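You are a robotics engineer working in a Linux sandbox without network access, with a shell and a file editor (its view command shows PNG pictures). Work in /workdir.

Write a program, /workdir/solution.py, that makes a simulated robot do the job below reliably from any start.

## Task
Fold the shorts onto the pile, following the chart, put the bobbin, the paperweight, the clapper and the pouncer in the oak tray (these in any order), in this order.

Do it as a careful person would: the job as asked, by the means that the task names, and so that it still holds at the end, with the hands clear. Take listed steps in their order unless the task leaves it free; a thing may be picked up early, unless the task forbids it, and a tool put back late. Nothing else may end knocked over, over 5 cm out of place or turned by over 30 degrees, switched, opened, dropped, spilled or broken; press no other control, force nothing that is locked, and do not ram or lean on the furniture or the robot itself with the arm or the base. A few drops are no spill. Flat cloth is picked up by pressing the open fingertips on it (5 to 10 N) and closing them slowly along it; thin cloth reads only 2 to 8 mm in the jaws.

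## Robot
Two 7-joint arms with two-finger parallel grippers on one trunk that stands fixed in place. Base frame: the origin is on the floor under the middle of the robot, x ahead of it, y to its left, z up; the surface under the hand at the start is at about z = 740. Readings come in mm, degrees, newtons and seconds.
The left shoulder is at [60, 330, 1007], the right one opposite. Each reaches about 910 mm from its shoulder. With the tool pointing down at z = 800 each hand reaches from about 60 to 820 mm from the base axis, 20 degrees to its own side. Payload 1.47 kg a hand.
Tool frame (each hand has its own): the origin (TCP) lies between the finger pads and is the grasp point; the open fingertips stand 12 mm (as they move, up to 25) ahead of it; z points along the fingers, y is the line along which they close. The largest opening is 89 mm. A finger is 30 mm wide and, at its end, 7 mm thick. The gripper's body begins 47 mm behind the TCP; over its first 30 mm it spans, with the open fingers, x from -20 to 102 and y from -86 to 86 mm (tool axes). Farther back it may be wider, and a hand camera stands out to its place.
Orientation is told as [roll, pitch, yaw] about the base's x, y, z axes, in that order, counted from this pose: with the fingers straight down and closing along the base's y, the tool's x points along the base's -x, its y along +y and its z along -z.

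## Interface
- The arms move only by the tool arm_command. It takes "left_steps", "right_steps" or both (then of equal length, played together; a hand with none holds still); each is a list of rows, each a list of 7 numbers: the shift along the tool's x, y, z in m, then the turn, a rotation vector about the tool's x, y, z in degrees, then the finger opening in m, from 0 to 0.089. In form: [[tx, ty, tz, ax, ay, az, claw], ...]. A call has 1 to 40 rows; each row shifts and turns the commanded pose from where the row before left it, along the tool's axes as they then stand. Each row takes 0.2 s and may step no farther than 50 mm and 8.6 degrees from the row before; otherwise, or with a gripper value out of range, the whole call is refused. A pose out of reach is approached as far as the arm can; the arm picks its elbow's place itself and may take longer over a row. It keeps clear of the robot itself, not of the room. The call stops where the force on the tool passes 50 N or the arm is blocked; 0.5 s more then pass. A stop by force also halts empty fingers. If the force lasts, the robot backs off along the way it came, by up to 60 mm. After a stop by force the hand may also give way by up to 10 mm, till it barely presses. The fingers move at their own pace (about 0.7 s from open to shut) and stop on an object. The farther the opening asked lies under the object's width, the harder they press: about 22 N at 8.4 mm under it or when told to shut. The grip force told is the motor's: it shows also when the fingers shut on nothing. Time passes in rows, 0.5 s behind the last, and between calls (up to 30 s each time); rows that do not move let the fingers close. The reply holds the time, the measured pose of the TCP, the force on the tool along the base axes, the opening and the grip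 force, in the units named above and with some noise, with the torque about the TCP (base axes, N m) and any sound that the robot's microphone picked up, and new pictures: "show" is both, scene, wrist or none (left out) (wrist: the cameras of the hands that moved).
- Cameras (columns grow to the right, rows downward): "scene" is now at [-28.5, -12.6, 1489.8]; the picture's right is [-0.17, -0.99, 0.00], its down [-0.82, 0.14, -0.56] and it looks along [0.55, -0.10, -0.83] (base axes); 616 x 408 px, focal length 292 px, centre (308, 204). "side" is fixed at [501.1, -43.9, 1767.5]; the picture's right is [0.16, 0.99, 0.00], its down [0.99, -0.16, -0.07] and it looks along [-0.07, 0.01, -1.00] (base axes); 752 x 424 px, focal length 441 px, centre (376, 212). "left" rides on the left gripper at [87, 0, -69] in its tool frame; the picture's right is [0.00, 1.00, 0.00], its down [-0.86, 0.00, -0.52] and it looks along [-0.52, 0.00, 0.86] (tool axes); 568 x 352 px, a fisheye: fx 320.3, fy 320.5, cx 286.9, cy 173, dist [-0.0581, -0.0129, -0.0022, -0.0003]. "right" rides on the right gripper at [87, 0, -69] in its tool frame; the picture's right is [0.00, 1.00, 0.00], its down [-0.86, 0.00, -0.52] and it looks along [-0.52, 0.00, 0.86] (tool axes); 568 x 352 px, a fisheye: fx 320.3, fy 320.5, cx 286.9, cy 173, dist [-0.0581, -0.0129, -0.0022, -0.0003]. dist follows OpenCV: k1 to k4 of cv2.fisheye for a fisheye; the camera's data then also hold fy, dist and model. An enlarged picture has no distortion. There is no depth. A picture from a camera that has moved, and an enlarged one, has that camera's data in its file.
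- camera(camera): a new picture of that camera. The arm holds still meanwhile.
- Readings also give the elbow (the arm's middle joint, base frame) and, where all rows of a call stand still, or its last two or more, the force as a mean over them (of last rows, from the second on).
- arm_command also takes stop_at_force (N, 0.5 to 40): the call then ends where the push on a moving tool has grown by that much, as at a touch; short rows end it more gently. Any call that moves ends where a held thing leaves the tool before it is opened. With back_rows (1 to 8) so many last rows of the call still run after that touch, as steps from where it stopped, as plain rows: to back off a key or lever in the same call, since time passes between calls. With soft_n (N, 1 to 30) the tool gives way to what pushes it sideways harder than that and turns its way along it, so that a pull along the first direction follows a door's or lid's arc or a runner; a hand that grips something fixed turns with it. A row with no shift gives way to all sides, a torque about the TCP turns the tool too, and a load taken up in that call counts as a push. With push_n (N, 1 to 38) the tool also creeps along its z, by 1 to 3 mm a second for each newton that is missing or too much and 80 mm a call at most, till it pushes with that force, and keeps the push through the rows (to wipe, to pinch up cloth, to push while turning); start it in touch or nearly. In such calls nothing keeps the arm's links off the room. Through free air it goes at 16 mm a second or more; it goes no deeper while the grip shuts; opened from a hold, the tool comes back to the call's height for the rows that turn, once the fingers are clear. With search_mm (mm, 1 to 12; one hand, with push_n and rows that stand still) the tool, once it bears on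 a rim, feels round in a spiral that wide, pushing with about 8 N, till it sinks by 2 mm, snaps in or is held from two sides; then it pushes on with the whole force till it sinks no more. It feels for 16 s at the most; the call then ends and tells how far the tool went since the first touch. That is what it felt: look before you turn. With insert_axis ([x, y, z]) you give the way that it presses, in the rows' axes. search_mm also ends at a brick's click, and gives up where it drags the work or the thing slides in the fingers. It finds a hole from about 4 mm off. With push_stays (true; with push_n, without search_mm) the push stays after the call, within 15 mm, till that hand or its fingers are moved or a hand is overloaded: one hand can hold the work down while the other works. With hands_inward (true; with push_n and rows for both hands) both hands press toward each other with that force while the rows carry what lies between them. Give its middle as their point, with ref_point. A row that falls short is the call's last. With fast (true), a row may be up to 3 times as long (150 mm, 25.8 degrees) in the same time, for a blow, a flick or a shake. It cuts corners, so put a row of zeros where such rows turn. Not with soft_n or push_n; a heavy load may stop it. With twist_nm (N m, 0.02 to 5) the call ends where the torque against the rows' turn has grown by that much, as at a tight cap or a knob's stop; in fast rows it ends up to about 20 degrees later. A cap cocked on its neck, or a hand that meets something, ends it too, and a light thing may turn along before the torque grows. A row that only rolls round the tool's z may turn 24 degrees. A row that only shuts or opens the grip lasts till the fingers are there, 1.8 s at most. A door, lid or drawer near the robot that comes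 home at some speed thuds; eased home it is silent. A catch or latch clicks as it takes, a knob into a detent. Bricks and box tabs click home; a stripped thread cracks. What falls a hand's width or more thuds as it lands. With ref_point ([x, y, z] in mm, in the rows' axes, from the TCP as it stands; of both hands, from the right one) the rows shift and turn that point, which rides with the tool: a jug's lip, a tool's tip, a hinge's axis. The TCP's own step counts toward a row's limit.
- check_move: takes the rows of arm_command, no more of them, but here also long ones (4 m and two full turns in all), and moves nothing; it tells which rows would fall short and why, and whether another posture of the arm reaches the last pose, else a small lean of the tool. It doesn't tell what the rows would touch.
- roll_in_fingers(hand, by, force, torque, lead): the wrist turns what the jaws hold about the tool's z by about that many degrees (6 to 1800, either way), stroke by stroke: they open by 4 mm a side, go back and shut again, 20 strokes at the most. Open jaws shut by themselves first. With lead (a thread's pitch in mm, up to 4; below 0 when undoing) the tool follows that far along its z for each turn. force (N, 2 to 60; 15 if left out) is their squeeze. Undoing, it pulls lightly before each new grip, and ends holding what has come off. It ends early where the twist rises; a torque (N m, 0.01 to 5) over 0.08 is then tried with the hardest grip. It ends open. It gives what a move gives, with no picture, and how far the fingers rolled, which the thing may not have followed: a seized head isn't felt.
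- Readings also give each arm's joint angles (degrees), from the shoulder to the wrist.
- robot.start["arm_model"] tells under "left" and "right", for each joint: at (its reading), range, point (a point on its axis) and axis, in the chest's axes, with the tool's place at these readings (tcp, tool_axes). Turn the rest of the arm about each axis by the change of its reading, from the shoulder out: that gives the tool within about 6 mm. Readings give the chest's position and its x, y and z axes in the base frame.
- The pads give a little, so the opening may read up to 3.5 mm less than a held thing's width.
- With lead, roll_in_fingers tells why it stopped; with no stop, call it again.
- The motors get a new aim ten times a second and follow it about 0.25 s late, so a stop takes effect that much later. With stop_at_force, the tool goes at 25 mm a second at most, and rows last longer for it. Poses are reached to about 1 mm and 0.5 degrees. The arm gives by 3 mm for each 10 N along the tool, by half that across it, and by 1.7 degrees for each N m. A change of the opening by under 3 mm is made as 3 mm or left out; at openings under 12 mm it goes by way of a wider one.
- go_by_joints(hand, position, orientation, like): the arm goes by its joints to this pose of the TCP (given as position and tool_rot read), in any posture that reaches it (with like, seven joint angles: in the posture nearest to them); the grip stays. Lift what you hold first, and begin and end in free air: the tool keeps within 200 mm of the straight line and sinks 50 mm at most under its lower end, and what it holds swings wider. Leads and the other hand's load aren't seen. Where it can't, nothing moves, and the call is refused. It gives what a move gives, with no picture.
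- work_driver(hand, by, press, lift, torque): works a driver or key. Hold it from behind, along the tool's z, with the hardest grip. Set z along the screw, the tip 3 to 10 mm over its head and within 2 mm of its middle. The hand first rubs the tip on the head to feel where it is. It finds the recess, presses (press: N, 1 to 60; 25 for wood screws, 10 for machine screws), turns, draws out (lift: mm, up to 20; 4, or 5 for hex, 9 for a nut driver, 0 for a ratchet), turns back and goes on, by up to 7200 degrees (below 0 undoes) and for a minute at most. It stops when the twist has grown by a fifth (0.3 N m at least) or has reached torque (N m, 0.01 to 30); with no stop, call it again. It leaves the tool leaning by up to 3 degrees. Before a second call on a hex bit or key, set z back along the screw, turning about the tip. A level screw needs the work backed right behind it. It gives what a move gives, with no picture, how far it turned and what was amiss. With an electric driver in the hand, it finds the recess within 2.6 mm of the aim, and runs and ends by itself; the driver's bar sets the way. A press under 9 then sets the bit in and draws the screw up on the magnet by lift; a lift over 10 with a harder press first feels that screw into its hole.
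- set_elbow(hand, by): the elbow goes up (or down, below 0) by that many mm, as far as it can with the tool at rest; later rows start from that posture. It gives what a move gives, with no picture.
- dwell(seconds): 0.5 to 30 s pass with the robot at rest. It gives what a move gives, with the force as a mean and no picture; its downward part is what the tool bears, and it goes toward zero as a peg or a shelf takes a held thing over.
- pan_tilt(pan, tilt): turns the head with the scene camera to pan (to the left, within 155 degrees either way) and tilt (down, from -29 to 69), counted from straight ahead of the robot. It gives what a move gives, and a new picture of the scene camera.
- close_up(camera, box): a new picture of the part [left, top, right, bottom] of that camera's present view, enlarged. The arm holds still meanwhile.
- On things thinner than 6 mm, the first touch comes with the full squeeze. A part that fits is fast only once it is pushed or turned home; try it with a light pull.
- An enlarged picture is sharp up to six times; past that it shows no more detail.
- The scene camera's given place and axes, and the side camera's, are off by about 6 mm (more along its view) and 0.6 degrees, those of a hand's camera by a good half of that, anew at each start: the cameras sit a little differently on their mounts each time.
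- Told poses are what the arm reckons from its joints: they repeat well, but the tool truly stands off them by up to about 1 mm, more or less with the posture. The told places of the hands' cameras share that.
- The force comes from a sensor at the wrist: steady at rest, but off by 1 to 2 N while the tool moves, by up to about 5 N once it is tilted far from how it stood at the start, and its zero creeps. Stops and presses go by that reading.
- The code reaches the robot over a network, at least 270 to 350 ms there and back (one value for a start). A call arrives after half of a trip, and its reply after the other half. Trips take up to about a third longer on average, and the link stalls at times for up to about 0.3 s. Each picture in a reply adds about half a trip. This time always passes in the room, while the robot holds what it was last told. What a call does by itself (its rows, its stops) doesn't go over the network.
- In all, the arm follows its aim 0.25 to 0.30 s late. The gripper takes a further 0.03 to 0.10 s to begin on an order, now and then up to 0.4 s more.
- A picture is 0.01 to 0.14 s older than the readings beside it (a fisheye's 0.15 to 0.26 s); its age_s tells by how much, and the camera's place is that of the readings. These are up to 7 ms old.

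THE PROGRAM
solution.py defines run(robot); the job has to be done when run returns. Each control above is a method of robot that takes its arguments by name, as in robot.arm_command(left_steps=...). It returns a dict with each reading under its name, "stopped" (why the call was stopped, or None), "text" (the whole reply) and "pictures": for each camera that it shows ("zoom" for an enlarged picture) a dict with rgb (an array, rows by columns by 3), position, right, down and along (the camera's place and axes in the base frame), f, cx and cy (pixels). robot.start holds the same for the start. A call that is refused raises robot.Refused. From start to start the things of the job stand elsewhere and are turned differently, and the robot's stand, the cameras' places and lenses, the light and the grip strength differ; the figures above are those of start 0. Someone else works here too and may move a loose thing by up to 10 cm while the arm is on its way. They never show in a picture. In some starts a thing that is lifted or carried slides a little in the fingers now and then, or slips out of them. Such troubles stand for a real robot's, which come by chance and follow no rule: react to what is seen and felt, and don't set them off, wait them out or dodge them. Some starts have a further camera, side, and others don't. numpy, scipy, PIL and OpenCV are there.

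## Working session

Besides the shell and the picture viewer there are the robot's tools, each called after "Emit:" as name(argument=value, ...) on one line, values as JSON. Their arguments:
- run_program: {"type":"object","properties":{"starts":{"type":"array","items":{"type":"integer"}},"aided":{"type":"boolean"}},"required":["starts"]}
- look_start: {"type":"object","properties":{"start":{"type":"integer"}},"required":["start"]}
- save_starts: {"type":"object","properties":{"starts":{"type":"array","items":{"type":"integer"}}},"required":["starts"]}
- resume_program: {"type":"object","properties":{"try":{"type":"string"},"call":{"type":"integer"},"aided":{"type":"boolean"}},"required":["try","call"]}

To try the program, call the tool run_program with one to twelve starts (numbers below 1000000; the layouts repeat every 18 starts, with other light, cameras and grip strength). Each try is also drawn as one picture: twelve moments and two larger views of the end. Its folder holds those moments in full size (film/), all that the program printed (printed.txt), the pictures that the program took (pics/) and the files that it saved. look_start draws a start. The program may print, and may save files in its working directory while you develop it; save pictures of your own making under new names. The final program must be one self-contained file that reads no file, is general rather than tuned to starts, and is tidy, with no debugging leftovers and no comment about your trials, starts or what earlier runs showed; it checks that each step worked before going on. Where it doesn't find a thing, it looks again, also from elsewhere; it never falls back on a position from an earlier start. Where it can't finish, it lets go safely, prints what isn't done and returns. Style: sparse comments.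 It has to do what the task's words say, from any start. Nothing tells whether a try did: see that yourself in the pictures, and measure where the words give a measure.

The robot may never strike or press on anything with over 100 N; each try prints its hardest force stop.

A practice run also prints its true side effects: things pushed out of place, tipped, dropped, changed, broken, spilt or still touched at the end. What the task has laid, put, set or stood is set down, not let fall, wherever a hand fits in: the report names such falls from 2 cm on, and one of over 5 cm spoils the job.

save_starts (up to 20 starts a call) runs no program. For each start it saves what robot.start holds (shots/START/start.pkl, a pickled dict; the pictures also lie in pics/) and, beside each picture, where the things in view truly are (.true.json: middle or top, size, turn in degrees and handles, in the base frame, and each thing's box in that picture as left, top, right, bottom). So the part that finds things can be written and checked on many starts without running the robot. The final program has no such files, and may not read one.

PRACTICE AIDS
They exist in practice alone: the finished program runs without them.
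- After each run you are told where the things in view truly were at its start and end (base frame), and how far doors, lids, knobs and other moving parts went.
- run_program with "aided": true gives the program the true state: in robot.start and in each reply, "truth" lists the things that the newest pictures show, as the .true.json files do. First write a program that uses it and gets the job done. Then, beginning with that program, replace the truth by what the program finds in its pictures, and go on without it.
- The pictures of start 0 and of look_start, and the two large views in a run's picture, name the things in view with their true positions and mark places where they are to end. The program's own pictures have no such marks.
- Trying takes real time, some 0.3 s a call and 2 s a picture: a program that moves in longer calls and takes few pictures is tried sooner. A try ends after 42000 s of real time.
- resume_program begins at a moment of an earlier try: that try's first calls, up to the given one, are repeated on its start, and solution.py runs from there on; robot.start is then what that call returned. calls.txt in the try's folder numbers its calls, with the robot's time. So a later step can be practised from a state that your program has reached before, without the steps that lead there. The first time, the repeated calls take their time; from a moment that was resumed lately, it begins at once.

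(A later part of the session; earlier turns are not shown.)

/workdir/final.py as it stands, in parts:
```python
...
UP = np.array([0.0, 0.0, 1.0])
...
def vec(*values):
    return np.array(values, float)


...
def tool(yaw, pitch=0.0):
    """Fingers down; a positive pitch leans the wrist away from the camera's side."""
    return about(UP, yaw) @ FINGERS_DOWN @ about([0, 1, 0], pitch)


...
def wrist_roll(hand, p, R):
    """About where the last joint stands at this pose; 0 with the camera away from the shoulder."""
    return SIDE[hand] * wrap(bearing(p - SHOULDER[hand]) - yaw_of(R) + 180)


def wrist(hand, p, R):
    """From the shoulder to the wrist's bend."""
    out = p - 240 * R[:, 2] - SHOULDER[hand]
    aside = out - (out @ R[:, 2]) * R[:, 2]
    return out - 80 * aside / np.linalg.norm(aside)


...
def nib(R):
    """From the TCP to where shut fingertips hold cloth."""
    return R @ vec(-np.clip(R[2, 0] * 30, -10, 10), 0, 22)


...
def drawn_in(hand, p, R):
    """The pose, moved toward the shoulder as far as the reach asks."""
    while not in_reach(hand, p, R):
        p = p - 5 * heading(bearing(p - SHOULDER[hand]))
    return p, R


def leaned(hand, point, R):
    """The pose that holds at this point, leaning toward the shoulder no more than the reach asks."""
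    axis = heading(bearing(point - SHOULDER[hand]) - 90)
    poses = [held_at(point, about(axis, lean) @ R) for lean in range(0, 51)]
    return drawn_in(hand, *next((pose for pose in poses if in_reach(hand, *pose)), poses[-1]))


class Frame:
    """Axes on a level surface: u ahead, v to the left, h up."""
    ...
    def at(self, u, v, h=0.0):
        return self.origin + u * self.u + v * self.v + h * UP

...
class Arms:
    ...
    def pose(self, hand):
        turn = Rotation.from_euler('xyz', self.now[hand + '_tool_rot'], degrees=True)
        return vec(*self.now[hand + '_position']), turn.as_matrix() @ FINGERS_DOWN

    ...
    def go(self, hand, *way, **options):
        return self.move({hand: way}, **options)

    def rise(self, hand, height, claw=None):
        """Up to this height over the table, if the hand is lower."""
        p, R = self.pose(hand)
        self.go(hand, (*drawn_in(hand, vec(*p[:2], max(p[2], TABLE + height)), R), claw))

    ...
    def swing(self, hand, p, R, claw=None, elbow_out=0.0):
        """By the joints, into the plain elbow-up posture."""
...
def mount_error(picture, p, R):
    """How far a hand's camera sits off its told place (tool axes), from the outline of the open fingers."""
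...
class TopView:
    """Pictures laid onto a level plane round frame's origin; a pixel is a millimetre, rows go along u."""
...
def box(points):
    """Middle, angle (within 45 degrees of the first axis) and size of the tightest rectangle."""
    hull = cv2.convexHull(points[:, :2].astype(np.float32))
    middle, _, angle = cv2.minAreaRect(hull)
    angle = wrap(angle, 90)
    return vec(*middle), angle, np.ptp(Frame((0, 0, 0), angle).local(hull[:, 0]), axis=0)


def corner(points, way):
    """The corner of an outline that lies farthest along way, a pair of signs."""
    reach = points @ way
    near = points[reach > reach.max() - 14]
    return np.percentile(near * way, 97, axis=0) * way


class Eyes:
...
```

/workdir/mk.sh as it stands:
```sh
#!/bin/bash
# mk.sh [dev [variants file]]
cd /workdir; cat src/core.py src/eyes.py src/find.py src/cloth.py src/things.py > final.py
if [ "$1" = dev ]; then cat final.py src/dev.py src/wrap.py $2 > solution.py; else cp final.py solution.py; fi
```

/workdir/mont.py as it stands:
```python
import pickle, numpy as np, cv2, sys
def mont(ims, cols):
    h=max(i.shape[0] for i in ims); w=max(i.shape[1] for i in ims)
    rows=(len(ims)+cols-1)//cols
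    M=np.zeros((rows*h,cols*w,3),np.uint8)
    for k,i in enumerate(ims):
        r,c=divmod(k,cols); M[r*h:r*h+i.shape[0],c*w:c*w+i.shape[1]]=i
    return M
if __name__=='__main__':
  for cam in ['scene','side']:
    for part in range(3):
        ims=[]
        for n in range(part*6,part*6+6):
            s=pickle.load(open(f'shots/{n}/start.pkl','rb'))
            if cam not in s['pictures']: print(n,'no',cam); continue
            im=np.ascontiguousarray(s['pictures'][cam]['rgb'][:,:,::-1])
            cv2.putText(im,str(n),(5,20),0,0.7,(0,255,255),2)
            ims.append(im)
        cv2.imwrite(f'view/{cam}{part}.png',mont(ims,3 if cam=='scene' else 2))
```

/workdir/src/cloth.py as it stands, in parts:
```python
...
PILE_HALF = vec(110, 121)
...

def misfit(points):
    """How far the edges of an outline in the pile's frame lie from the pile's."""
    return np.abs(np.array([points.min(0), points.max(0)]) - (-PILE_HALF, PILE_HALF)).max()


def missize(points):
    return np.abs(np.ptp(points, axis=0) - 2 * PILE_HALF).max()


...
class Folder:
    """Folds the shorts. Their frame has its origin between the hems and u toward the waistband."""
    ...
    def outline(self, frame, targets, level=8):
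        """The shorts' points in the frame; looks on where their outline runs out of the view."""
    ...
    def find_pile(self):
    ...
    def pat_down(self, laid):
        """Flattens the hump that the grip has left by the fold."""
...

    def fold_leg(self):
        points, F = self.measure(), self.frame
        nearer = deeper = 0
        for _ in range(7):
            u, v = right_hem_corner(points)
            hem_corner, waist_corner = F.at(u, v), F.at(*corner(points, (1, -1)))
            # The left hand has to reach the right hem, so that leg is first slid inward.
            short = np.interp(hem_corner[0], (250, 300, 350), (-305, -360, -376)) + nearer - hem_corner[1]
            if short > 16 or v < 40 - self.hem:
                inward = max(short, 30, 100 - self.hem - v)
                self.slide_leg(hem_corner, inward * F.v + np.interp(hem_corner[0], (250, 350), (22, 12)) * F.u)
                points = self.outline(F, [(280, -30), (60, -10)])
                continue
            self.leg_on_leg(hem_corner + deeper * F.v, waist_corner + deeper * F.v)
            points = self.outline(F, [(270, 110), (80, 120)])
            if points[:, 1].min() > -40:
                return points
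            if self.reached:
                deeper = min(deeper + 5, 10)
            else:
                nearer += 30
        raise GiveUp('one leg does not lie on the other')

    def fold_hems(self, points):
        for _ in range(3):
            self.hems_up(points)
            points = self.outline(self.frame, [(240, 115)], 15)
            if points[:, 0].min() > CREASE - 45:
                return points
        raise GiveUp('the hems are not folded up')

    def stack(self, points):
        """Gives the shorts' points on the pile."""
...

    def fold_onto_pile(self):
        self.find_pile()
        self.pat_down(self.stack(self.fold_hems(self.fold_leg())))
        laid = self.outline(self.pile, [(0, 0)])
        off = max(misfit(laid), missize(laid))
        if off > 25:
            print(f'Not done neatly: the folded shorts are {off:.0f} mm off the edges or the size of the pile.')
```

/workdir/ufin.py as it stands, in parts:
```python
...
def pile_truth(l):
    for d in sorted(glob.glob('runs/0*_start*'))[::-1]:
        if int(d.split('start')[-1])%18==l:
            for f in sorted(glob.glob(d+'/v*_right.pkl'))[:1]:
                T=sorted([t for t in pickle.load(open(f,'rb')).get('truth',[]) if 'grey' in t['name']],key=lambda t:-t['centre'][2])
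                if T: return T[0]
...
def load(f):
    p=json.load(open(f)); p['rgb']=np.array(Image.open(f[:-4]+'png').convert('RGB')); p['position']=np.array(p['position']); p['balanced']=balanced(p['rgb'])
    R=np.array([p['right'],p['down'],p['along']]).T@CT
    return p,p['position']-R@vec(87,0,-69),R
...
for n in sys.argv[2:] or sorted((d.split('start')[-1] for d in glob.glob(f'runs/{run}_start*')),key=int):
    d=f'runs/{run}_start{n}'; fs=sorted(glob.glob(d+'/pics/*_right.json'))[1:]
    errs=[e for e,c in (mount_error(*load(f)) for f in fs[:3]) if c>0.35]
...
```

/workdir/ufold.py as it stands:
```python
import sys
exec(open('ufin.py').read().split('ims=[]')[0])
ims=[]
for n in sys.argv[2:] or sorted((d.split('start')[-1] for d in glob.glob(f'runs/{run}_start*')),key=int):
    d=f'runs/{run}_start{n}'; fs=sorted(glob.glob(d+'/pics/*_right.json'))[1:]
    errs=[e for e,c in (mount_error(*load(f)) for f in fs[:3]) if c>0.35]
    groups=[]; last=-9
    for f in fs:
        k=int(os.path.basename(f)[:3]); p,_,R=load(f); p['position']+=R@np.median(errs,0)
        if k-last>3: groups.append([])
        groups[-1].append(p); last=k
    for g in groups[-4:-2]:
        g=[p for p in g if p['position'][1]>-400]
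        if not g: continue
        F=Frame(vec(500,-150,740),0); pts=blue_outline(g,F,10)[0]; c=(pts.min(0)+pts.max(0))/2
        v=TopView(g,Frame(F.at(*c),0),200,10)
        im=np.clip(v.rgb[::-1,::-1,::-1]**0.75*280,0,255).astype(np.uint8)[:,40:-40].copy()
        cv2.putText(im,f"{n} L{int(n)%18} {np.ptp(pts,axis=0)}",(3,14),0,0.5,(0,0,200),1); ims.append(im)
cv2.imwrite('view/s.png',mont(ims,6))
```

View /workdir/view/s.png

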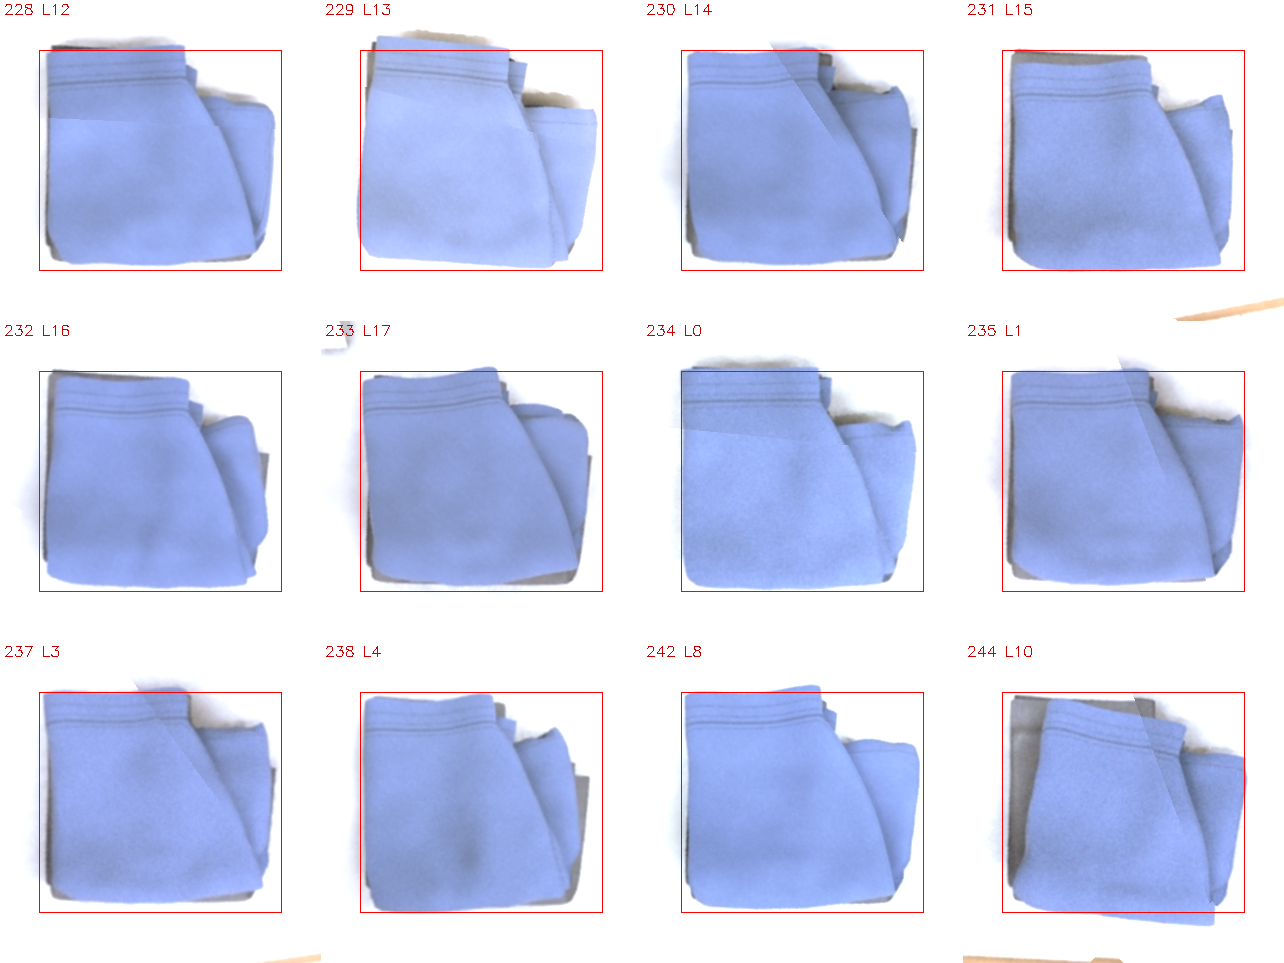

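```bash
cd /workdir && for d in runs/029_start123 runs/029_start122 runs/023_start57; do echo $d; i=$(grep -n "> find_pile" $d/log.txt | sed -n 2p | cut -d: -f1); sed -n "$((i)),$((i+10))p" $d/log.txt | cut -c1-190; done; python3 ufold.py 030 244 238 242; cp view/s.png view/s1.png; python3 - <<'E'
import glob,cv2,numpy as np
from mont import mont
fs=sorted(glob.glob('/workdir/runs/030_start244/pics/*_right.png'))[-6:]
ims=[]
for f in fs:
    im=cv2.imread(f); im=cv2.convertScaleAbs(im,alpha=1.3); cv2.putText(im,f[-13:],(3,14),0,0.5,(0,0,255),1); ims.append(im)
a=mont(ims,3); b=cv2.imread('view/s1.png'); b=cv2.resize(b,(a.shape[1],int(b.shape[0]*a.shape[1]/b.shape[1])))
cv2.imwrite('/workdir/view/s2.png',np.vstack([b,a]))
E
```

```text
runs/029_start123
  > find_pile [ 459.1 -722.1  771. ] -12.3 [[457.0, -725.0, 763.0], -101.0]
#56 go_by t=116.3 rt=1335 r p=[496,-172,870] r=[0,0,-90] F=[0.6,0.6,-0.1] w=88.9 g=0.0 q=[17,6,2,126,0,47,-69] ey=-303  
#57 arm_c t=118.2 rt=1366 r p=[497,-171,765] r=[1,0,-90] F=[1.4,0.1,6.3] w=71.4 g=2.6 q=[17,19,2,130,-1,29,-68] ey=-284  
#58 arm_c t=121.5 rt=1519 r p=[532,-169,778] r=[0,0,-90] F=[-1.4,1.8,9.8] w=11.0 g=27.9 q=[16,22,2,122,-1,34,-70] ey=-284  
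#59 arm_c t=130.8 rt=1923 r p=[645,-744,1024] r=[-13,7,80] F=[0.2,0.2,-1.4] w=9.9 g=26.0 q=[-22,44,-26,51,19,73,56] ey=-441  
#60 arm_c t=134.7 rt=2122 r p=[374,-697,807] r=[-38,0,80] F=[2.1,0.1,0.6] w=9.9 g=25.9 q=[-39,12,-15,137,88,28,-34] ey=-411  
#61 arm_c t=138.0 rt=2205 r p=[320,-690,924] r=[-38,0,80] F=[0.4,0.3,0.2] w=33.8 g=0.1 q=[-44,-13,-18,146,52,33,-5] ey=-330  
#62 arm_c t=139.6 rt=2210 r p=[320,-689,925] r=[-38,0,80] F=[0.5,0.3,-0.1] w=88.5 g=0.1 q=[-44,-13,-18,146,52,33,-5] ey=-330  
#63 go_by t=142.5 rt=2218 r p=[407,-672,1002] r=[0,22,135] F=[0.2,0.3,-0.2] w=88.5 g=0.0 q=[-43,-12,-1,132,0,38,0] ey=-322  
#64 right truth [442,-719,782] [[469,-838,772],[486,-852,776],[515,-788,772],[528,-796,788]] [571,-660,780] 819
  > outline [-117. -124.] [104. 102.] [-11.7  -8.1] 40872 [[-101, 101], [-116, -99], [104, 85], [56, -122]] -5.6
runs/029_start122
  > find_pile [ 616.4 -658.   771. ] 5.9 [[614.0, -658.0, 763.0], -83.0]
#58 go_by t=117.9 rt=1359 r p=[550,-123,870] r=[0,0,-90] F=[0.0,0.1,0.0] w=88.4 g=0.1 q=[21,17,1,110,0,51,-66] ey=-277  
#59 arm_c t=119.7 rt=1381 r p=[554,-123,765] r=[1,0,-90] F=[1.4,-0.8,6.6] w=71.6 g=2.7 q=[21,29,1,113,-1,36,-65] ey=-260  
#60 arm_c t=123.0 rt=1531 r p=[586,-121,776] r=[0,0,-90] F=[-3.4,0.1,8.3] w=8.5 g=27.6 q=[19,32,2,105,-1,41,-67] ey=-260  
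#61 arm_c t=131.1 rt=1818 r p=[796,-624,1024] r=[-28,16,95] F=[-0.1,-0.5,-1.2] w=7.2 g=25.3 q=[-8,48,-28,52,26,51,48] ey=-389  
#62 arm_c t=135.7 rt=2059 r p=[526,-660,807] r=[-38,0,99] F=[1.0,-0.5,0.3] w=7.2 g=25.7 q=[-34,24,-6,119,75,31,-24] ey=-431  
#63 arm_c t=138.3 rt=2139 r p=[472,-668,925] r=[-38,0,99] F=[-0.6,-0.3,-0.1] w=34.4 g=0.0 q=[-35,4,-13,126,55,40,-7] ey=-384  
#64 arm_c t=139.8 rt=2144 r p=[472,-668,925] r=[-38,0,99] F=[-0.6,-0.5,-0.2] w=88.7 g=0.0 q=[-35,5,-13,126,55,40,-8] ey=-384  
#65 go_by t=141.9 rt=2152 r p=[554,-622,1004] r=[0,22,150] F=[0.0,-0.3,-0.2] w=88.7 g=0.1 q=[-22,3,-7,114,0,40,0] ey=-364  
#66 right truth [607,-644,782] [[670,-725,772],[692,-750,761],[709,-674,773],[728,-663,788]] [704,-538,774] 807
  > outline [-108. -107.] [116. 114.] [-2.5 10.3] 42960 [[-102, 109], [-97, -102], [109, 113], [63, -105]] 0.0
runs/023_start57
  > find_pile [ 416.5 -658.7  771. ] -10.6 [[415.0, -662.0, 763.0], -99.0]
#62 go_by t=123.2 rt=1283 r p=[447,-133,870] r=[0,0,-90] F=[-0.1,0.1,0.6] w=88.5 g=0.0 q=[20,1,6,132,0,46,-62] ey=-304  
#63 arm_c t=125.0 rt=1310 r p=[451,-134,765] r=[1,0,-90] F=[1.6,-1.1,6.5] w=70.8 g=2.4 q=[25,15,0,136,0,27,-62] ey=-274  
#64 arm_c t=128.9 rt=1496 r p=[483,-133,774] r=[0,0,-90] F=[-2.6,0.9,7.1] w=10.9 g=28.1 q=[23,18,1,129,0,31,-65] ey=-272  
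#65 arm_c t=137.4 rt=1838 r p=[604,-672,1029] r=[0,0,82] F=[-0.1,0.1,-0.4] w=9.2 g=25.2 q=[-19,39,-24,53,15,89,59] ey=-425  
#66 arm_c t=141.3 rt=1979 r p=[323,-636,810] r=[-38,0,82] F=[2.4,-0.2,0.5] w=9.2 g=25.1 q=[-27,0,-27,151,88,26,-39] ey=-373  
#67 arm_c t=143.8 rt=2033 r p=[269,-628,927] r=[-37,0,82] F=[0.9,-0.4,0.6] w=34.4 g=0.0 q=[-47,-31,-20,160,38,35,0] ey=-261  
#68 arm_c t=145.2 rt=2037 r p=[268,-629,927] r=[-38,0,82] F=[1.1,-0.1,0.3] w=88.8 g=0.0 q=[-47,-30,-20,159,39,35,0] ey=-263  
#69 go_by t=147.2 rt=2042 r p=[364,-610,1004] r=[0,22,138] F=[0.7,0.0,-0.1] w=88.8 g=0.0 q=[-42,-27,0,144,0,40,0] ey=-270  
#70 right truth [396,-657,782] [[434,-771,772],[445,-785,771],[472,-723,772],[486,-733,788]] [524,-598,781] 818
  > outline [-119. -119.] [103.  97.] [-14.1  -6.5] 40167 [[-107, 95], [-119, -101], [103, 81], [49, -119]] -6.4
```

View /workdir/view/s2.png

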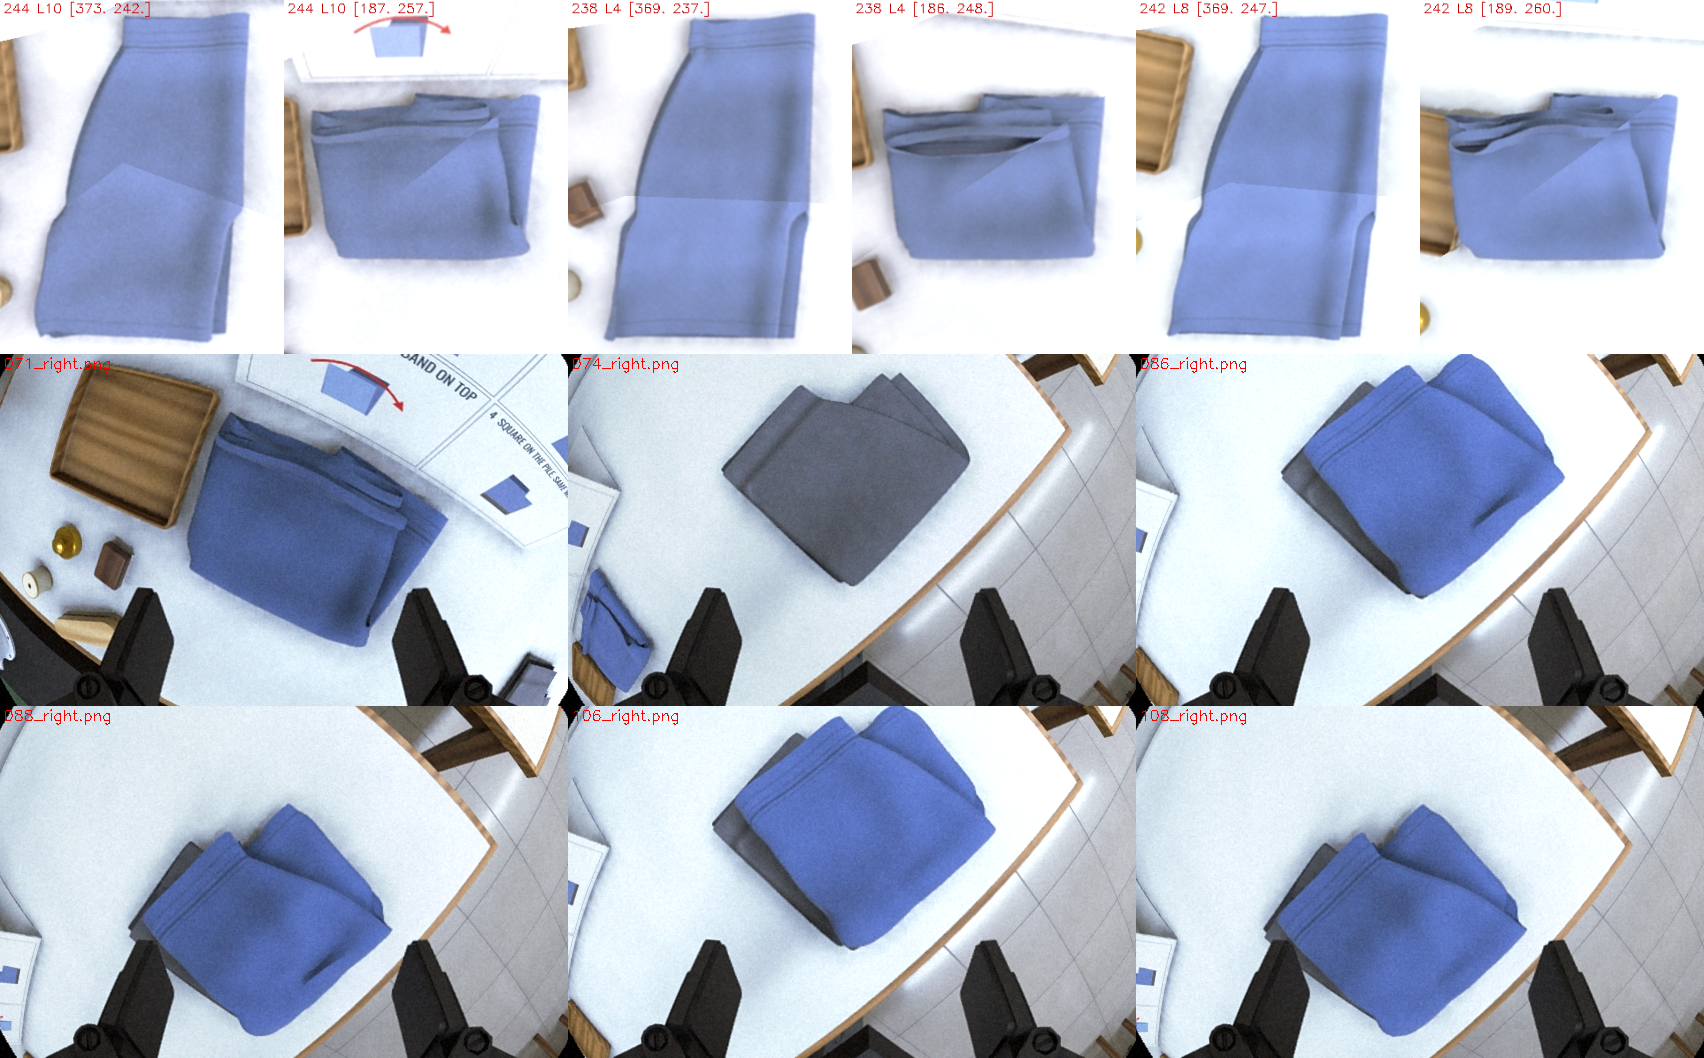

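```bash
cd /workdir && python3 - <<'E'
import glob,re,numpy as np
np.set_printoptions(precision=1,suppress=True,linewidth=200)
rows=[]
for run in ('021','023','024','025','026','029'):
  for d in sorted(glob.glob(f'runs/{run}_start*')):
    L=open(d+'/log.txt').read().split('\n'); ii=[k for k,l in enumerate(L) if '> find_pile' in l]
    if len(ii)<2: continue
    S=L[ii[1]+1:ii[1]+20]; A=[l for l in S if ' arm_c' in l]
    g=lambda l,k:[float(x) for x in re.search(k+r'=\[?([-\d.,]+)',l).group(1).split(',')]
    O=[l for l in S if '> outline' in l]
    if not O: continue
    c=eval(re.search(r'\[\[.*\]\]',O[0]).group(0)); ang=float(O[0].split()[-1])
    rows.append((g(A[1],' w')[0],g(A[2],' w')[0],g(A[1],' p')[2],g(A[0],' F')[2],g(A[1],' p')[0],c[2][1],ang,run,d.split('start')[-1]))
for r in sorted(rows)[::-1][:22]: print(*r)
R=np.array([r[:7] for r in rows]); print(len(R),np.corrcoef(R.T)[:5,5:].round(2).tolist()); print(sorted(R[:,5]))
E
```

```text
14.4 9.2 774.0 6.3 479.0 118 -0.6 023 55
14.0 11.1 774.0 6.3 528.0 107 -1.2 023 54
14.0 7.7 774.0 6.6 483.0 122 1.6 024 64
13.5 9.5 775.0 4.9 631.0 110 2.9 025 56
13.3 8.5 774.0 5.7 635.0 124 5.6 025 40
13.2 10.0 778.0 6.2 525.0 125 0.4 026 69
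12.8 10.3 776.0 5.7 535.0 118 1.7 026 87
12.5 8.4 775.0 5.2 470.0 136 9.3 029 121
12.0 10.4 774.0 5.6 621.0 116 3.6 024 61
12.0 10.1 776.0 5.7 633.0 126 3.4 025 61
12.0 10.1 773.0 5.7 528.0 126 0.3 023 34
11.6 10.1 777.0 5.9 633.0 117 3.5 026 74
11.6 9.6 776.0 5.7 634.0 117 0.5 023 40
11.2 10.1 776.0 6.6 485.0 114 -0.9 023 59
11.2 10.0 775.0 4.8 634.0 110 4.0 023 56
11.0 9.9 778.0 6.3 532.0 85 -5.6 029 123
10.9 9.2 774.0 6.5 483.0 81 -6.4 023 57
10.9 7.4 775.0 5.5 586.0 130 5.6 025 32
10.5 7.0 774.0 5.7 584.0 108 -1.1 023 32
10.1 7.6 774.0 6.6 486.0 126 4.1 024 57
9.9 7.7 775.0 5.9 522.0 112 -1.1 023 30
9.7 7.9 778.0 7.1 484.0 90 1.5 026 77
41 [[0.11, 0.12], [-0.06, 0.01], [-0.23, -0.03], [-0.2, -0.38], [0.13, 0.41]]
[np.float64(81.0), np.float64(85.0), np.float64(90.0), np.float64(102.0), np.float64(102.0), np.float64(104.0), np.float64(107.0), np.float64(108.0), np.float64(110.0), np.float64(110.0), np.float64(112.0), np.float64(112.0), np.float64(113.0), np.float64(113.0), np.float64(114.0), np.float64(114.0), np.float64(114.0), np.float64(114.0), np.float64(115.0), np.float64(115.0), np.float64(116.0), np.float64(116.0), np.float64(116.0), np.float64(117.0), np.float64(117.0), np.float64(118.0), np.float64(118.0), np.float64(121.0), np.float64(122.0), np.float64(122.0), np.float64(122.0), np.float64(123.0), np.float64(124.0), np.float64(124.0), np.float64(125.0), np.float64(126.0), np.float64(126.0), np.float64(126.0), np.float64(130.0), np.float64(136.0), np.float64(143.0)]
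```

```bash
cd /workdir && python3 - <<'E'
def rep(s,a,b):
    assert s.count(a)==1,a
    return s.replace(a,b)
s=open('src/cloth.py').read()
s=rep(s,'''def misfit(points):''','''def swing_of_waist(points):
    """How far to the left of its place on the pile the waistband's outer corner lies."""
    return corner(points, (1, 1))[1] - (PILE_HALF[1] - 5)


def misfit(points):''')
s=rep(s,'''    def fold_leg(self):''','''    def stroke_waist(self, laid):
        """Slides the waistband end across to its place under the fingertips."""
        arms, P, off = self.arms, self.pile, swing_of_waist(laid)
        p, R = leaned('right', P.at(*corner(laid, (1, 1)) - (28, 55), 50), tool(P.angle + 180))
        arms.swing('right', p + 60 * UP, R, 40)
        arms.go('right', (p - 10 * UP, R))
        arms.go('right', (p - 52 * UP,), stop_at_force=4)
        p = arms.pose('right')[0] - (off + 4 * np.sign(off)) * P.v
        arms.go('right', (p,), step=6)
        arms.go('right', (p + 10 * UP,), (p + 60 * UP,))
        arms.rise('right', 160)

    def fold_leg(self):''')
open('src/cloth.py','w').write(s)
E
cat > src/v3.py <<'E'
def run(robot):
    arms=Arms(robot); eyes=Eyes(arms); f=Folder(arms,eyes)
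    piles={10:(400,-672,3),15:(457,-725,-11),13:(456,-561,4),3:(415,-662,-9)}
    x,y,a=min(piles.values(),key=lambda t:abs(t[0]-PX)+abs(t[1]-PY))
    f.pile=Frame(vec(x,y,771),a)
    for i in range(3):
        laid=f.outline(f.pile,[(0,0)])
        print('swing',swing_of_waist(laid),laid.min(0)+PILE_HALF,laid.max(0)-PILE_HALF,np.ptp(laid,axis=0),box(laid)[1:])
        if abs(swing_of_waist(laid))<9 or i==2: break
        f.stroke_waist(laid)
PX,PY=400,-672
E
./mk.sh; cat final.py src/v3.py > solution.py; grep -n camera runs/030_start244/calls.txt | sed -n 12,22p;  grep -n camera runs/029_start121/calls.txt | tail -8; grep -n camera runs/029_start123/calls.txt | tail -6
```

```text
53:53 105.9 s camera
55:55 108.4 s camera
57:57 112.7 s camera
66:66 141.8 s camera
68:68 144.9 s camera
83:83 172.2 s camera
85:85 174.6 s camera
89:89 180.6 s camera
91:91 183.2 s camera
93:93 185.8 s camera
95:95 194.9 s camera
42:42 78.8 s camera
57:57 111.5 s camera
59:59 113.8 s camera
61:61 117.8 s camera
70:70 145.6 s camera
85:85 171.1 s camera
87:87 172.9 s camera
97:97 188.3 s camera
53:53 108.6 s camera
55:55 112.7 s camera
64:64 142.8 s camera
79:79 170.7 s camera
81:81 172.6 s camera
91:91 190.3 s camera
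```

Emit:
resume_program(try="runs/030_start244", call=68)

```text
start 244: the program ran to its end; ended at 195 s after 28 calls; force stops 0; side effects: none; picture: runs/031_start244/film.png
truly, at the start (base frame, mm): blue shorts middle [434.0, -250.0, 743.0], its own corners (two of the hem, then the upper outer ends) [[253.0, -10.0, 748.0], [253.0, -490.0, 748.0], [617.0, -398.0, 748.0], [616.0, -105.0, 752.0]], the middle of its top edge [617.0, -250.0, 742.0], 100% lying open; bobbin middle [292.0, 184.0, 760.0], turned -69.0 degrees; hem tray top [528.0, 114.0, 744.0], turned -84.0 degrees; paperweight middle [375.0, 146.0, 758.0], turned 171.0 degrees; clapper middle [282.0, 78.0, 756.0], turned 121.0 degrees; pouncer middle [390.0, 65.0, 753.0], turned -93.0 degrees; oak tray middle [528.0, 114.0, 752.0], turned -84.0 degrees; folding chart middle [731.0, -186.0, 873.0], turned -89.0 degrees
truly, at the end (base frame, mm): blue shorts middle [382.0, -663.0, 781.0], its own corners (two of the hem, then the upper outer ends) [[437.0, -779.0, 772.0], [452.0, -790.0, 776.0], [472.0, -712.0, 773.0], [495.0, -687.0, 788.0]], the middle of its top edge [491.0, -575.0, 772.0], 31% lying open; bobbin middle [292.0, 184.0, 760.0], turned -69.0 degrees; hem tray top [528.0, 114.0, 744.0], turned -84.0 degrees; paperweight middle [375.0, 146.0, 758.0], turned 171.0 degrees; clapper middle [282.0, 78.0, 756.0], turned 121.0 degrees; pouncer middle [390.0, 65.0, 753.0], turned -93.0 degrees; folded grey shorts middle [400.0, -672.0, 763.0], turned -87.0 degrees; folded grey shorts middle [396.0, -674.0, 747.0], turned -90.0 degrees; oak tray middle [528.0, 114.0, 752.0], turned -84.0 degrees
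swing -37.0 [-14.  -1.] [-6. -9.] [228. 234.] (-10.833045959472656, array([211.56257182, 214.38785244]))
swing -14.0 [-7. -1.] [-9. -5.] [218. 238.] (-3.6522293090820312, array([209.76461205, 231.59252581]))
swing -7.0 [-4. -1.] [-10.  -5.] [214. 238.] (-1.2730331420898438, array([211.96989269, 235.85288252]))
```

```bash
cd /workdir && cat > seq.py <<'E'
import sys
sys.argv=['x']+sys.argv[1:]
exec(open('ufin.py').read().split('ims=[]')[0])
ims=[]
for d in sys.argv[1:]:
    n=int(d.split('start')[-1]); fs=sorted(glob.glob('runs/'+d+'/pics/*_right.json'))
    T=pile_truth(n%18); U=Frame(vec(*T['centre'][:2],740),T['yaw']+90)
    P=[load(f) for f in fs]; errs=[e for e,c in (mount_error(*q) for q in P[1:4]) if c>0.35]
    groups=[]; last=-9
    for f,(p,_,R) in list(zip(fs,P))[1:]:
        k=int(os.path.basename(f)[:3]); p['position']+=R@np.median(errs,0)
        if k-last>3: groups.append([])
        groups[-1].append(p); last=k
    for g in groups[-4:]:
        v=TopView(g,U,160,42); im=np.clip(v.rgb[::-1,::-1,::-1]**0.9*330,0,255).astype(np.uint8).copy()
        cv2.rectangle(im,(160-121,160-110),(160+121,160+110),(0,0,255),1); cv2.putText(im,d,(3,14),0,0.5,(0,0,200),1); ims.append(im)
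cv2.imwrite('view/s.png',mont(ims,min(4,len(ims))))
E
python3 seq.py 031_start244
```

```text
(no output)
```

View /workdir/view/s.png

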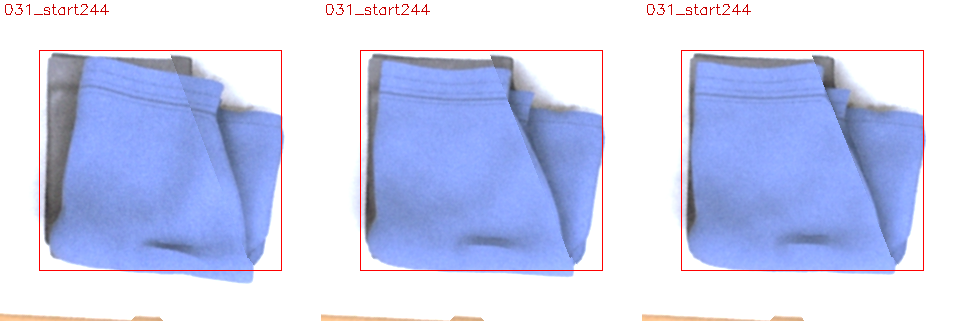

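```bash
cd /workdir && sed -i 's/(off + 4 \* np.sign(off)) \* P.v/(1.1 * off + 8 * np.sign(off)) * P.v/' src/cloth.py && sed -i 's/^PX,PY=.*/PX,PY=456,-561/' src/v3.py && ./mk.sh && cat final.py src/v3.py > solution.py
```

```text
(no output)
```

Emit:
resume_program(try="runs/029_start121", call=70)

```text
start 121: the program ran to its end; ended at 183 s after 22 calls; force stops 0; side effects: none; picture: runs/032_start121/film.png
truly, at the start (base frame, mm): blue shorts middle [434.0, -150.0, 743.0], its own corners (two of the hem, then the upper outer ends) [[253.0, 90.0, 748.0], [253.0, -390.0, 748.0], [617.0, -298.0, 748.0], [616.0, -5.0, 752.0]], the middle of its top edge [617.0, -150.0, 742.0], 100% lying open; bobbin middle [333.0, 326.0, 760.0], turned 126.0 degrees; hem tray top [509.0, 187.0, 744.0], turned -107.0 degrees; paperweight middle [256.0, 205.0, 758.0], turned 108.0 degrees; clapper middle [367.0, 164.0, 756.0], turned 81.0 degrees; pouncer middle [541.0, 386.0, 753.0], turned 0.0 degrees; oak tray middle [509.0, 187.0, 752.0], turned -107.0 degrees; folding chart middle [767.0, -269.0, 873.0], turned -91.0 degrees
truly, at the end (base frame, mm): blue shorts middle [438.0, -548.0, 782.0], its own corners (two of the hem, then the upper outer ends) [[497.0, -649.0, 776.0], [521.0, -649.0, 774.0], [552.0, -558.0, 772.0], [558.0, -571.0, 789.0]], the middle of its top edge [534.0, -428.0, 788.0], 31% lying open; bobbin middle [333.0, 326.0, 760.0], turned 126.0 degrees; hem tray top [509.0, 187.0, 744.0], turned -107.0 degrees; paperweight middle [256.0, 205.0, 758.0], turned 108.0 degrees; clapper middle [367.0, 164.0, 756.0], turned 81.0 degrees; pouncer middle [541.0, 386.0, 753.0], turned 0.0 degrees; folded grey shorts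 middle [456.0, -561.0, 763.0], turned -86.0 degrees; folded grey shorts middle [453.0, -561.0, 747.0], turned -88.0 degrees; oak tray middle [509.0, 187.0, 752.0], turned -107.0 degrees
swing 22.0 [-7. 12.] [ 2. 17.] [229. 247.] (7.795602321624756, array([224.95520013, 235.41123866]))
swing 16.0 [-7. 12.] [-2. 12.] [225. 242.] (6.377180576324463, array([220.7724651 , 231.07888267]))
swing 15.0 [-7. 12.] [-3. 10.] [224. 240.] (5.990594863891602, array([220.09394539, 231.16893587]))
```

```bash
cd /workdir && python3 - <<'E'
def rep(s,a,b):
    assert s.count(a)==1,a
    return s.replace(a,b)
s=open('src/cloth.py').read()
old=s[s.index("    def fold_onto_pile(self):"):]
new='''    def fold_onto_pile(self):
        self.find_pile()
        laid = self.stack(self.fold_hems(self.fold_leg()))
        for _ in range(2):
            if not -14 < swing_of_waist(laid) < 17:
                self.stroke_waist(laid)
                laid = self.outline(self.pile, [(0, 0)])
        self.pat_down(laid)
        laid = self.outline(self.pile, [(0, 0)])
        off = max(misfit(laid), missize(laid), abs(swing_of_waist(laid)))
        if off > 25:
            print(f'Not done neatly: the folded shorts are {off:.0f} mm off the edges or the size of the pile.')
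'''
s=s.replace(old,new)
open('src/cloth.py','w').write(s)
E
python3 seq.py 032_start121
cat > /tmp/reach.py <<'E'
import sys; sys.path.insert(0,'/workdir')
from final import *
for x,y,a in ((706,-669,-30),(705,-643,5),(624,-669,28),(400,-672,3),(457,-725,-11),(490,-506,9)):
    P=Frame(vec(x,y,771),a)
    for v in (80,138):
        pt=P.at(105-28,v-55,50); p,R=leaned('right',pt,tool(a+180))
        print((x,y),v,'lean',round(np.degrees(np.arccos(-R[2,2]))),'off',(p+nib(R)-pt).round(),'wrist',[round(np.linalg.norm(wrist('right',p+d,R))) for d in (60*UP,0*UP,-45*UP,-45*UP+50*P.v,-45*UP-35*P.v)],'roll',round(wrist_roll('right',p,R)))
E
./mk.sh; python3 /tmp/reach.py
```

```text
(706, -669) 80 lean 27 off [0. 0. 0.] wrist [631, 627, 627, 632, 626] roll 3
(706, -669) 138 lean 29 off [0. 0. 0.] wrist [629, 625, 626, 635, 623] roll 7
(705, -643) 80 lean 17 off [0. 0. 0.] wrist [635, 628, 626, 606, 642] roll -25
(705, -643) 138 lean 11 off [0. 0. 0.] wrist [636, 628, 625, 608, 639] roll -22/tmp/reach.py:7: RuntimeWarning: invalid value encountered in arccos
  print((x,y),v,'lean',round(np.degrees(np.arccos(-R[2,2]))),'off',(p+nib(R)-pt).round(),'wrist',[round(np.linalg.norm(wrist('right',p+d,R))) for d in (60*UP,0*UP,-45*UP,-45*UP+50*P.v,-45*UP-35*P.v)],'roll',round(wrist_roll('right',p,R)))
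Traceback (most recent call last):
  File "/tmp/reach.py", line 7, in <module>
    print((x,y),v,'lean',round(np.degrees(np.arccos(-R[2,2]))),'off',(p+nib(R)-pt).round(),'wrist',[round(np.linalg.norm(wrist('right',p+d,R))) for d in (60*UP,0*UP,-45*UP,-45*UP+50*P.v,-45*UP-35*P.v)],'roll',round(wrist_roll('right',p,R)))
                         ~~~~~^^^^^^^^^^^^^^^^^^^^^^^^^^^^^^^^
ValueError: cannot convert float NaN to integer
```

View /workdir/view/s.png

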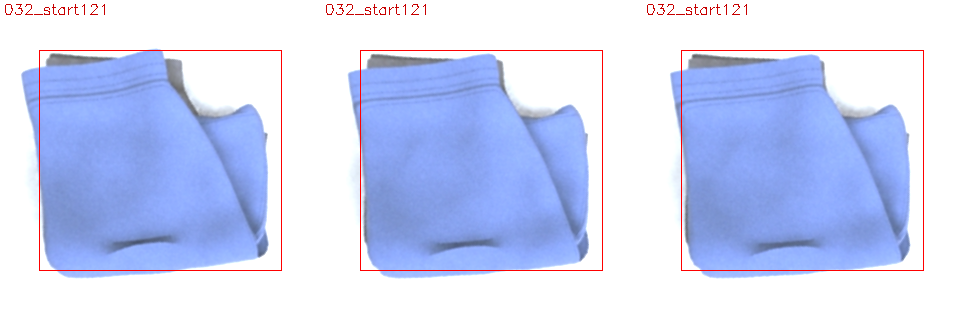

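```bash
cd /workdir && python3 - <<'E'
s=open('src/cloth.py').read()
a=s.index("    def stroke_waist(self, laid):"); b=s.index("    def fold_leg(self):")
s=s[:a]+'''    def stroke(self, u, v, shift):
        """Slides the cloth at this place on the pile to the left, under the fingertips. It lags behind them."""
        arms, P = self.arms, self.pile
        p, R = leaned('right', P.at(u, v, 50), tool(P.angle + 180))
        arms.swing('right', *drawn_in('right', p + 60 * UP, R), 20)
        arms.go('right', (p - 10 * UP, R))
        arms.go('right', (p - 52 * UP,), stop_at_force=4)
        p = arms.pose('right')[0] + (1.1 * shift + 8 * np.sign(shift)) * P.v
        arms.go('right', (p,), step=6)
        arms.go('right', (p + 10 * UP,), (p + 60 * UP,))
        arms.rise('right', 160)

    def square_up(self, laid):
        """Strokes the waistband end and the legs' edge to their places. Gives the shorts' points."""
        for _ in range(2):
            if not -14 < swing_of_waist(laid) < 17:
                self.stroke(*corner(laid, (1, 1)) - (28, 55), -swing_of_waist(laid))
                laid = self.outline(self.pile, [(0, 0)])
        edge = laid[:, 1].min()
        if np.ptp(laid[:, 1]) < 2 * PILE_HALF[1] - 15 and edge > 8 - PILE_HALF[1]:
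            self.stroke(15, laid[np.abs(laid[:, 0] - 15) < 15, 1].min() + 26, -PILE_HALF[1] - edge)
        return laid

'''+s[b:]
a=s.index("        laid = self.stack(self.fold_hems"); b=s.index("        laid = self.outline(self.pile, [(0, 0)])\n        off =")
s=s[:a]+"        self.pat_down(self.square_up(self.stack(self.fold_hems(self.fold_leg()))))\n"+s[b:]
open('src/cloth.py','w').write(s)
E
cat > src/v3.py <<'E'
def run(robot):
    arms=Arms(robot); eyes=Eyes(arms); f=Folder(arms,eyes)
    f.pile=Frame(vec(PX,PY,771),PA)
    show=lambda laid:print('swing',swing_of_waist(laid),laid.min(0)+PILE_HALF,laid.max(0)-PILE_HALF,np.ptp(laid,axis=0),box(laid)[1:])
    laid=f.outline(f.pile,[(0,0)]); show(laid)
    f.pat_down(f.square_up(laid))
    show(f.outline(f.pile,[(0,0)]))
PX,PY,PA=706,-669,-30
E
./mk.sh; cat final.py src/v3.py > solution.py; grep -n camera runs/030_start238/calls.txt | sed -n 12,18p; grep -n camera runs/030_start231/calls.txt | sed -n 12,18p
```

```text
53:53 104.6 s camera
63:63 135.3 s camera
78:78 161.3 s camera
82:82 166.8 s camera
84:84 169.2 s camera
86:86 171.9 s camera
88:88 180.0 s camera
53:53 110.4 s camera
55:55 113.8 s camera
64:64 143.6 s camera
79:79 172.6 s camera
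83:83 179.2 s camera
85:85 181.6 s camera
87:87 184.3 s camera
```

Emit:
resume_program(try="runs/030_start238", call=63)

```text
start 238: the program ran to its end; ended at 177 s after 24 calls; force stops 0; side effects: none; picture: runs/033_start238/film.png
truly, at the start (base frame, mm): blue shorts middle [584.0, -250.0, 743.0], its own corners (two of the hem, then the upper outer ends) [[403.0, -10.0, 748.0], [403.0, -490.0, 748.0], [767.0, -397.0, 748.0], [766.0, -105.0, 752.0]], the middle of its top edge [767.0, -250.0, 742.0], 100% lying open; bobbin middle [463.0, 47.0, 760.0], turned -86.0 degrees; hem tray top [742.0, 126.0, 744.0], turned -79.0 degrees; paperweight middle [511.0, 117.0, 758.0], turned 116.0 degrees; clapper middle [550.0, 228.0, 756.0], turned -106.0 degrees; pouncer middle [555.0, 22.0, 753.0], turned -65.0 degrees
truly, at the end (base frame, mm): blue shorts middle [707.0, -650.0, 783.0], its own corners (two of the hem, then the upper outer ends) [[725.0, -739.0, 772.0], [729.0, -781.0, 769.0], [767.0, -738.0, 772.0], [795.0, -733.0, 783.0]], the middle of its top edge [849.0, -624.0, 774.0], 31% lying open; bobbin middle [463.0, 47.0, 760.0], turned -86.0 degrees; hem tray top [742.0, 126.0, 744.0], turned -79.0 degrees; paperweight middle [511.0, 117.0, 758.0], turned 116.0 degrees; clapper middle [550.0, 228.0, 756.0], turned -106.0 degrees; pouncer middle [555.0, 22.0, 753.0], turned -65.0 degrees; folded grey shorts middle [706.0, -669.0, 763.0], turned -120.0 degrees; folded grey shorts middle [717.0, -648.0, 747.0], turned -123.0 degrees; oak tray middle [742.0, 126.0, 752.0], turned -79.0 degrees
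swing 3.0 [ 1. 24.] [ 2. -1.] [221. 217.] (0.596809446811676, array([221.02967536, 216.26951695]))
swing 2.0 [ 1. 20.] [ 3. -2.] [222. 220.] (1.7899105548858643, array([220.57982134, 220.23623898]))
```

```bash
cd /workdir; python3 seq.py 033_start238; tail -25 runs/033_start238/calls.txt | cut -c1-80 | head -12
```

```text
63 135.3 s camera
64 136.6 s go_by_joints
65 136.9 s camera
66 139.9 s arm_command
67 141.9 s go_by_joints
68 143.3 s arm_command
69 145.9 s arm_command
70 147.9 s arm_command
71 149.5 s arm_command
72 150.7 s arm_command
73 151.9 s arm_command
74 153.2 s go_by_joints
```

View /workdir/view/s.png

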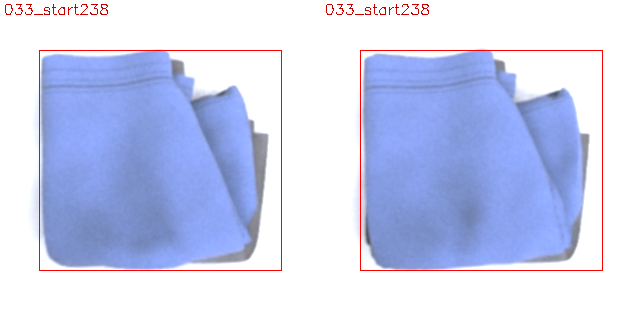

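```bash
cd /workdir && ./mk.sh dev src/empty.py && timeout 500 python3 tf.py 4 10 2>&1 | tail -3; ./mk.sh; cmp solution.py final.py; awk 'length>120' solution.py; python3 -c "import solution"; sed -n '/def stroke(/,/def fold_leg/p;/def fold_onto_pile/,/^TRAY_FLOOR/p' solution.py
```

```text
4 [ 403. -250.] t 347 calls 163 gap 149 39 y 353 86 J7 152 [] 
10 [ 253. -250.] t 344 calls 162 gap 149 39 y 380 145 J7 161 [] 
    def stroke(self, u, v, shift):
        """Slides the cloth at this place on the pile to the left, under the fingertips. It lags behind them."""
        arms, P = self.arms, self.pile
        p, R = leaned('right', P.at(u, v, 50), tool(P.angle + 180))
        arms.swing('right', *drawn_in('right', p + 60 * UP, R), 20)
        arms.go('right', (p - 10 * UP, R))
        arms.go('right', (p - 52 * UP,), stop_at_force=4)
        p = arms.pose('right')[0] + (1.1 * shift + 8 * np.sign(shift)) * P.v
        arms.go('right', (p,), step=6)
        arms.go('right', (p + 10 * UP,), (p + 60 * UP,))
        arms.rise('right', 160)

    def square_up(self, laid):
        """Strokes the waistband end and the legs' edge to their places. Gives the shorts' points."""
        for _ in range(2):
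            if not -14 < swing_of_waist(laid) < 17:
                self.stroke(*corner(laid, (1, 1)) - (28, 55), -swing_of_waist(laid))
                laid = self.outline(self.pile, [(0, 0)])
        edge = laid[:, 1].min()
        if np.ptp(laid[:, 1]) < 2 * PILE_HALF[1] - 15 and edge > 8 - PILE_HALF[1]:
            self.stroke(15, laid[np.abs(laid[:, 0] - 15) < 15, 1].min() + 26, -PILE_HALF[1] - edge)
        return laid

    def fold_leg(self):
    def fold_onto_pile(self):
        self.find_pile()
        self.pat_down(self.square_up(self.stack(self.fold_hems(self.fold_leg()))))
        laid = self.outline(self.pile, [(0, 0)])
        off = max(misfit(laid), missize(laid), abs(swing_of_waist(laid)))
        if off > 25:
            print(f'Not done neatly: the folded shorts are {off:.0f} mm off the edges or the size of the pile.')


TRAY_FLOOR, TRAY_INSIDE = 4.0, vec(91, 71)
```

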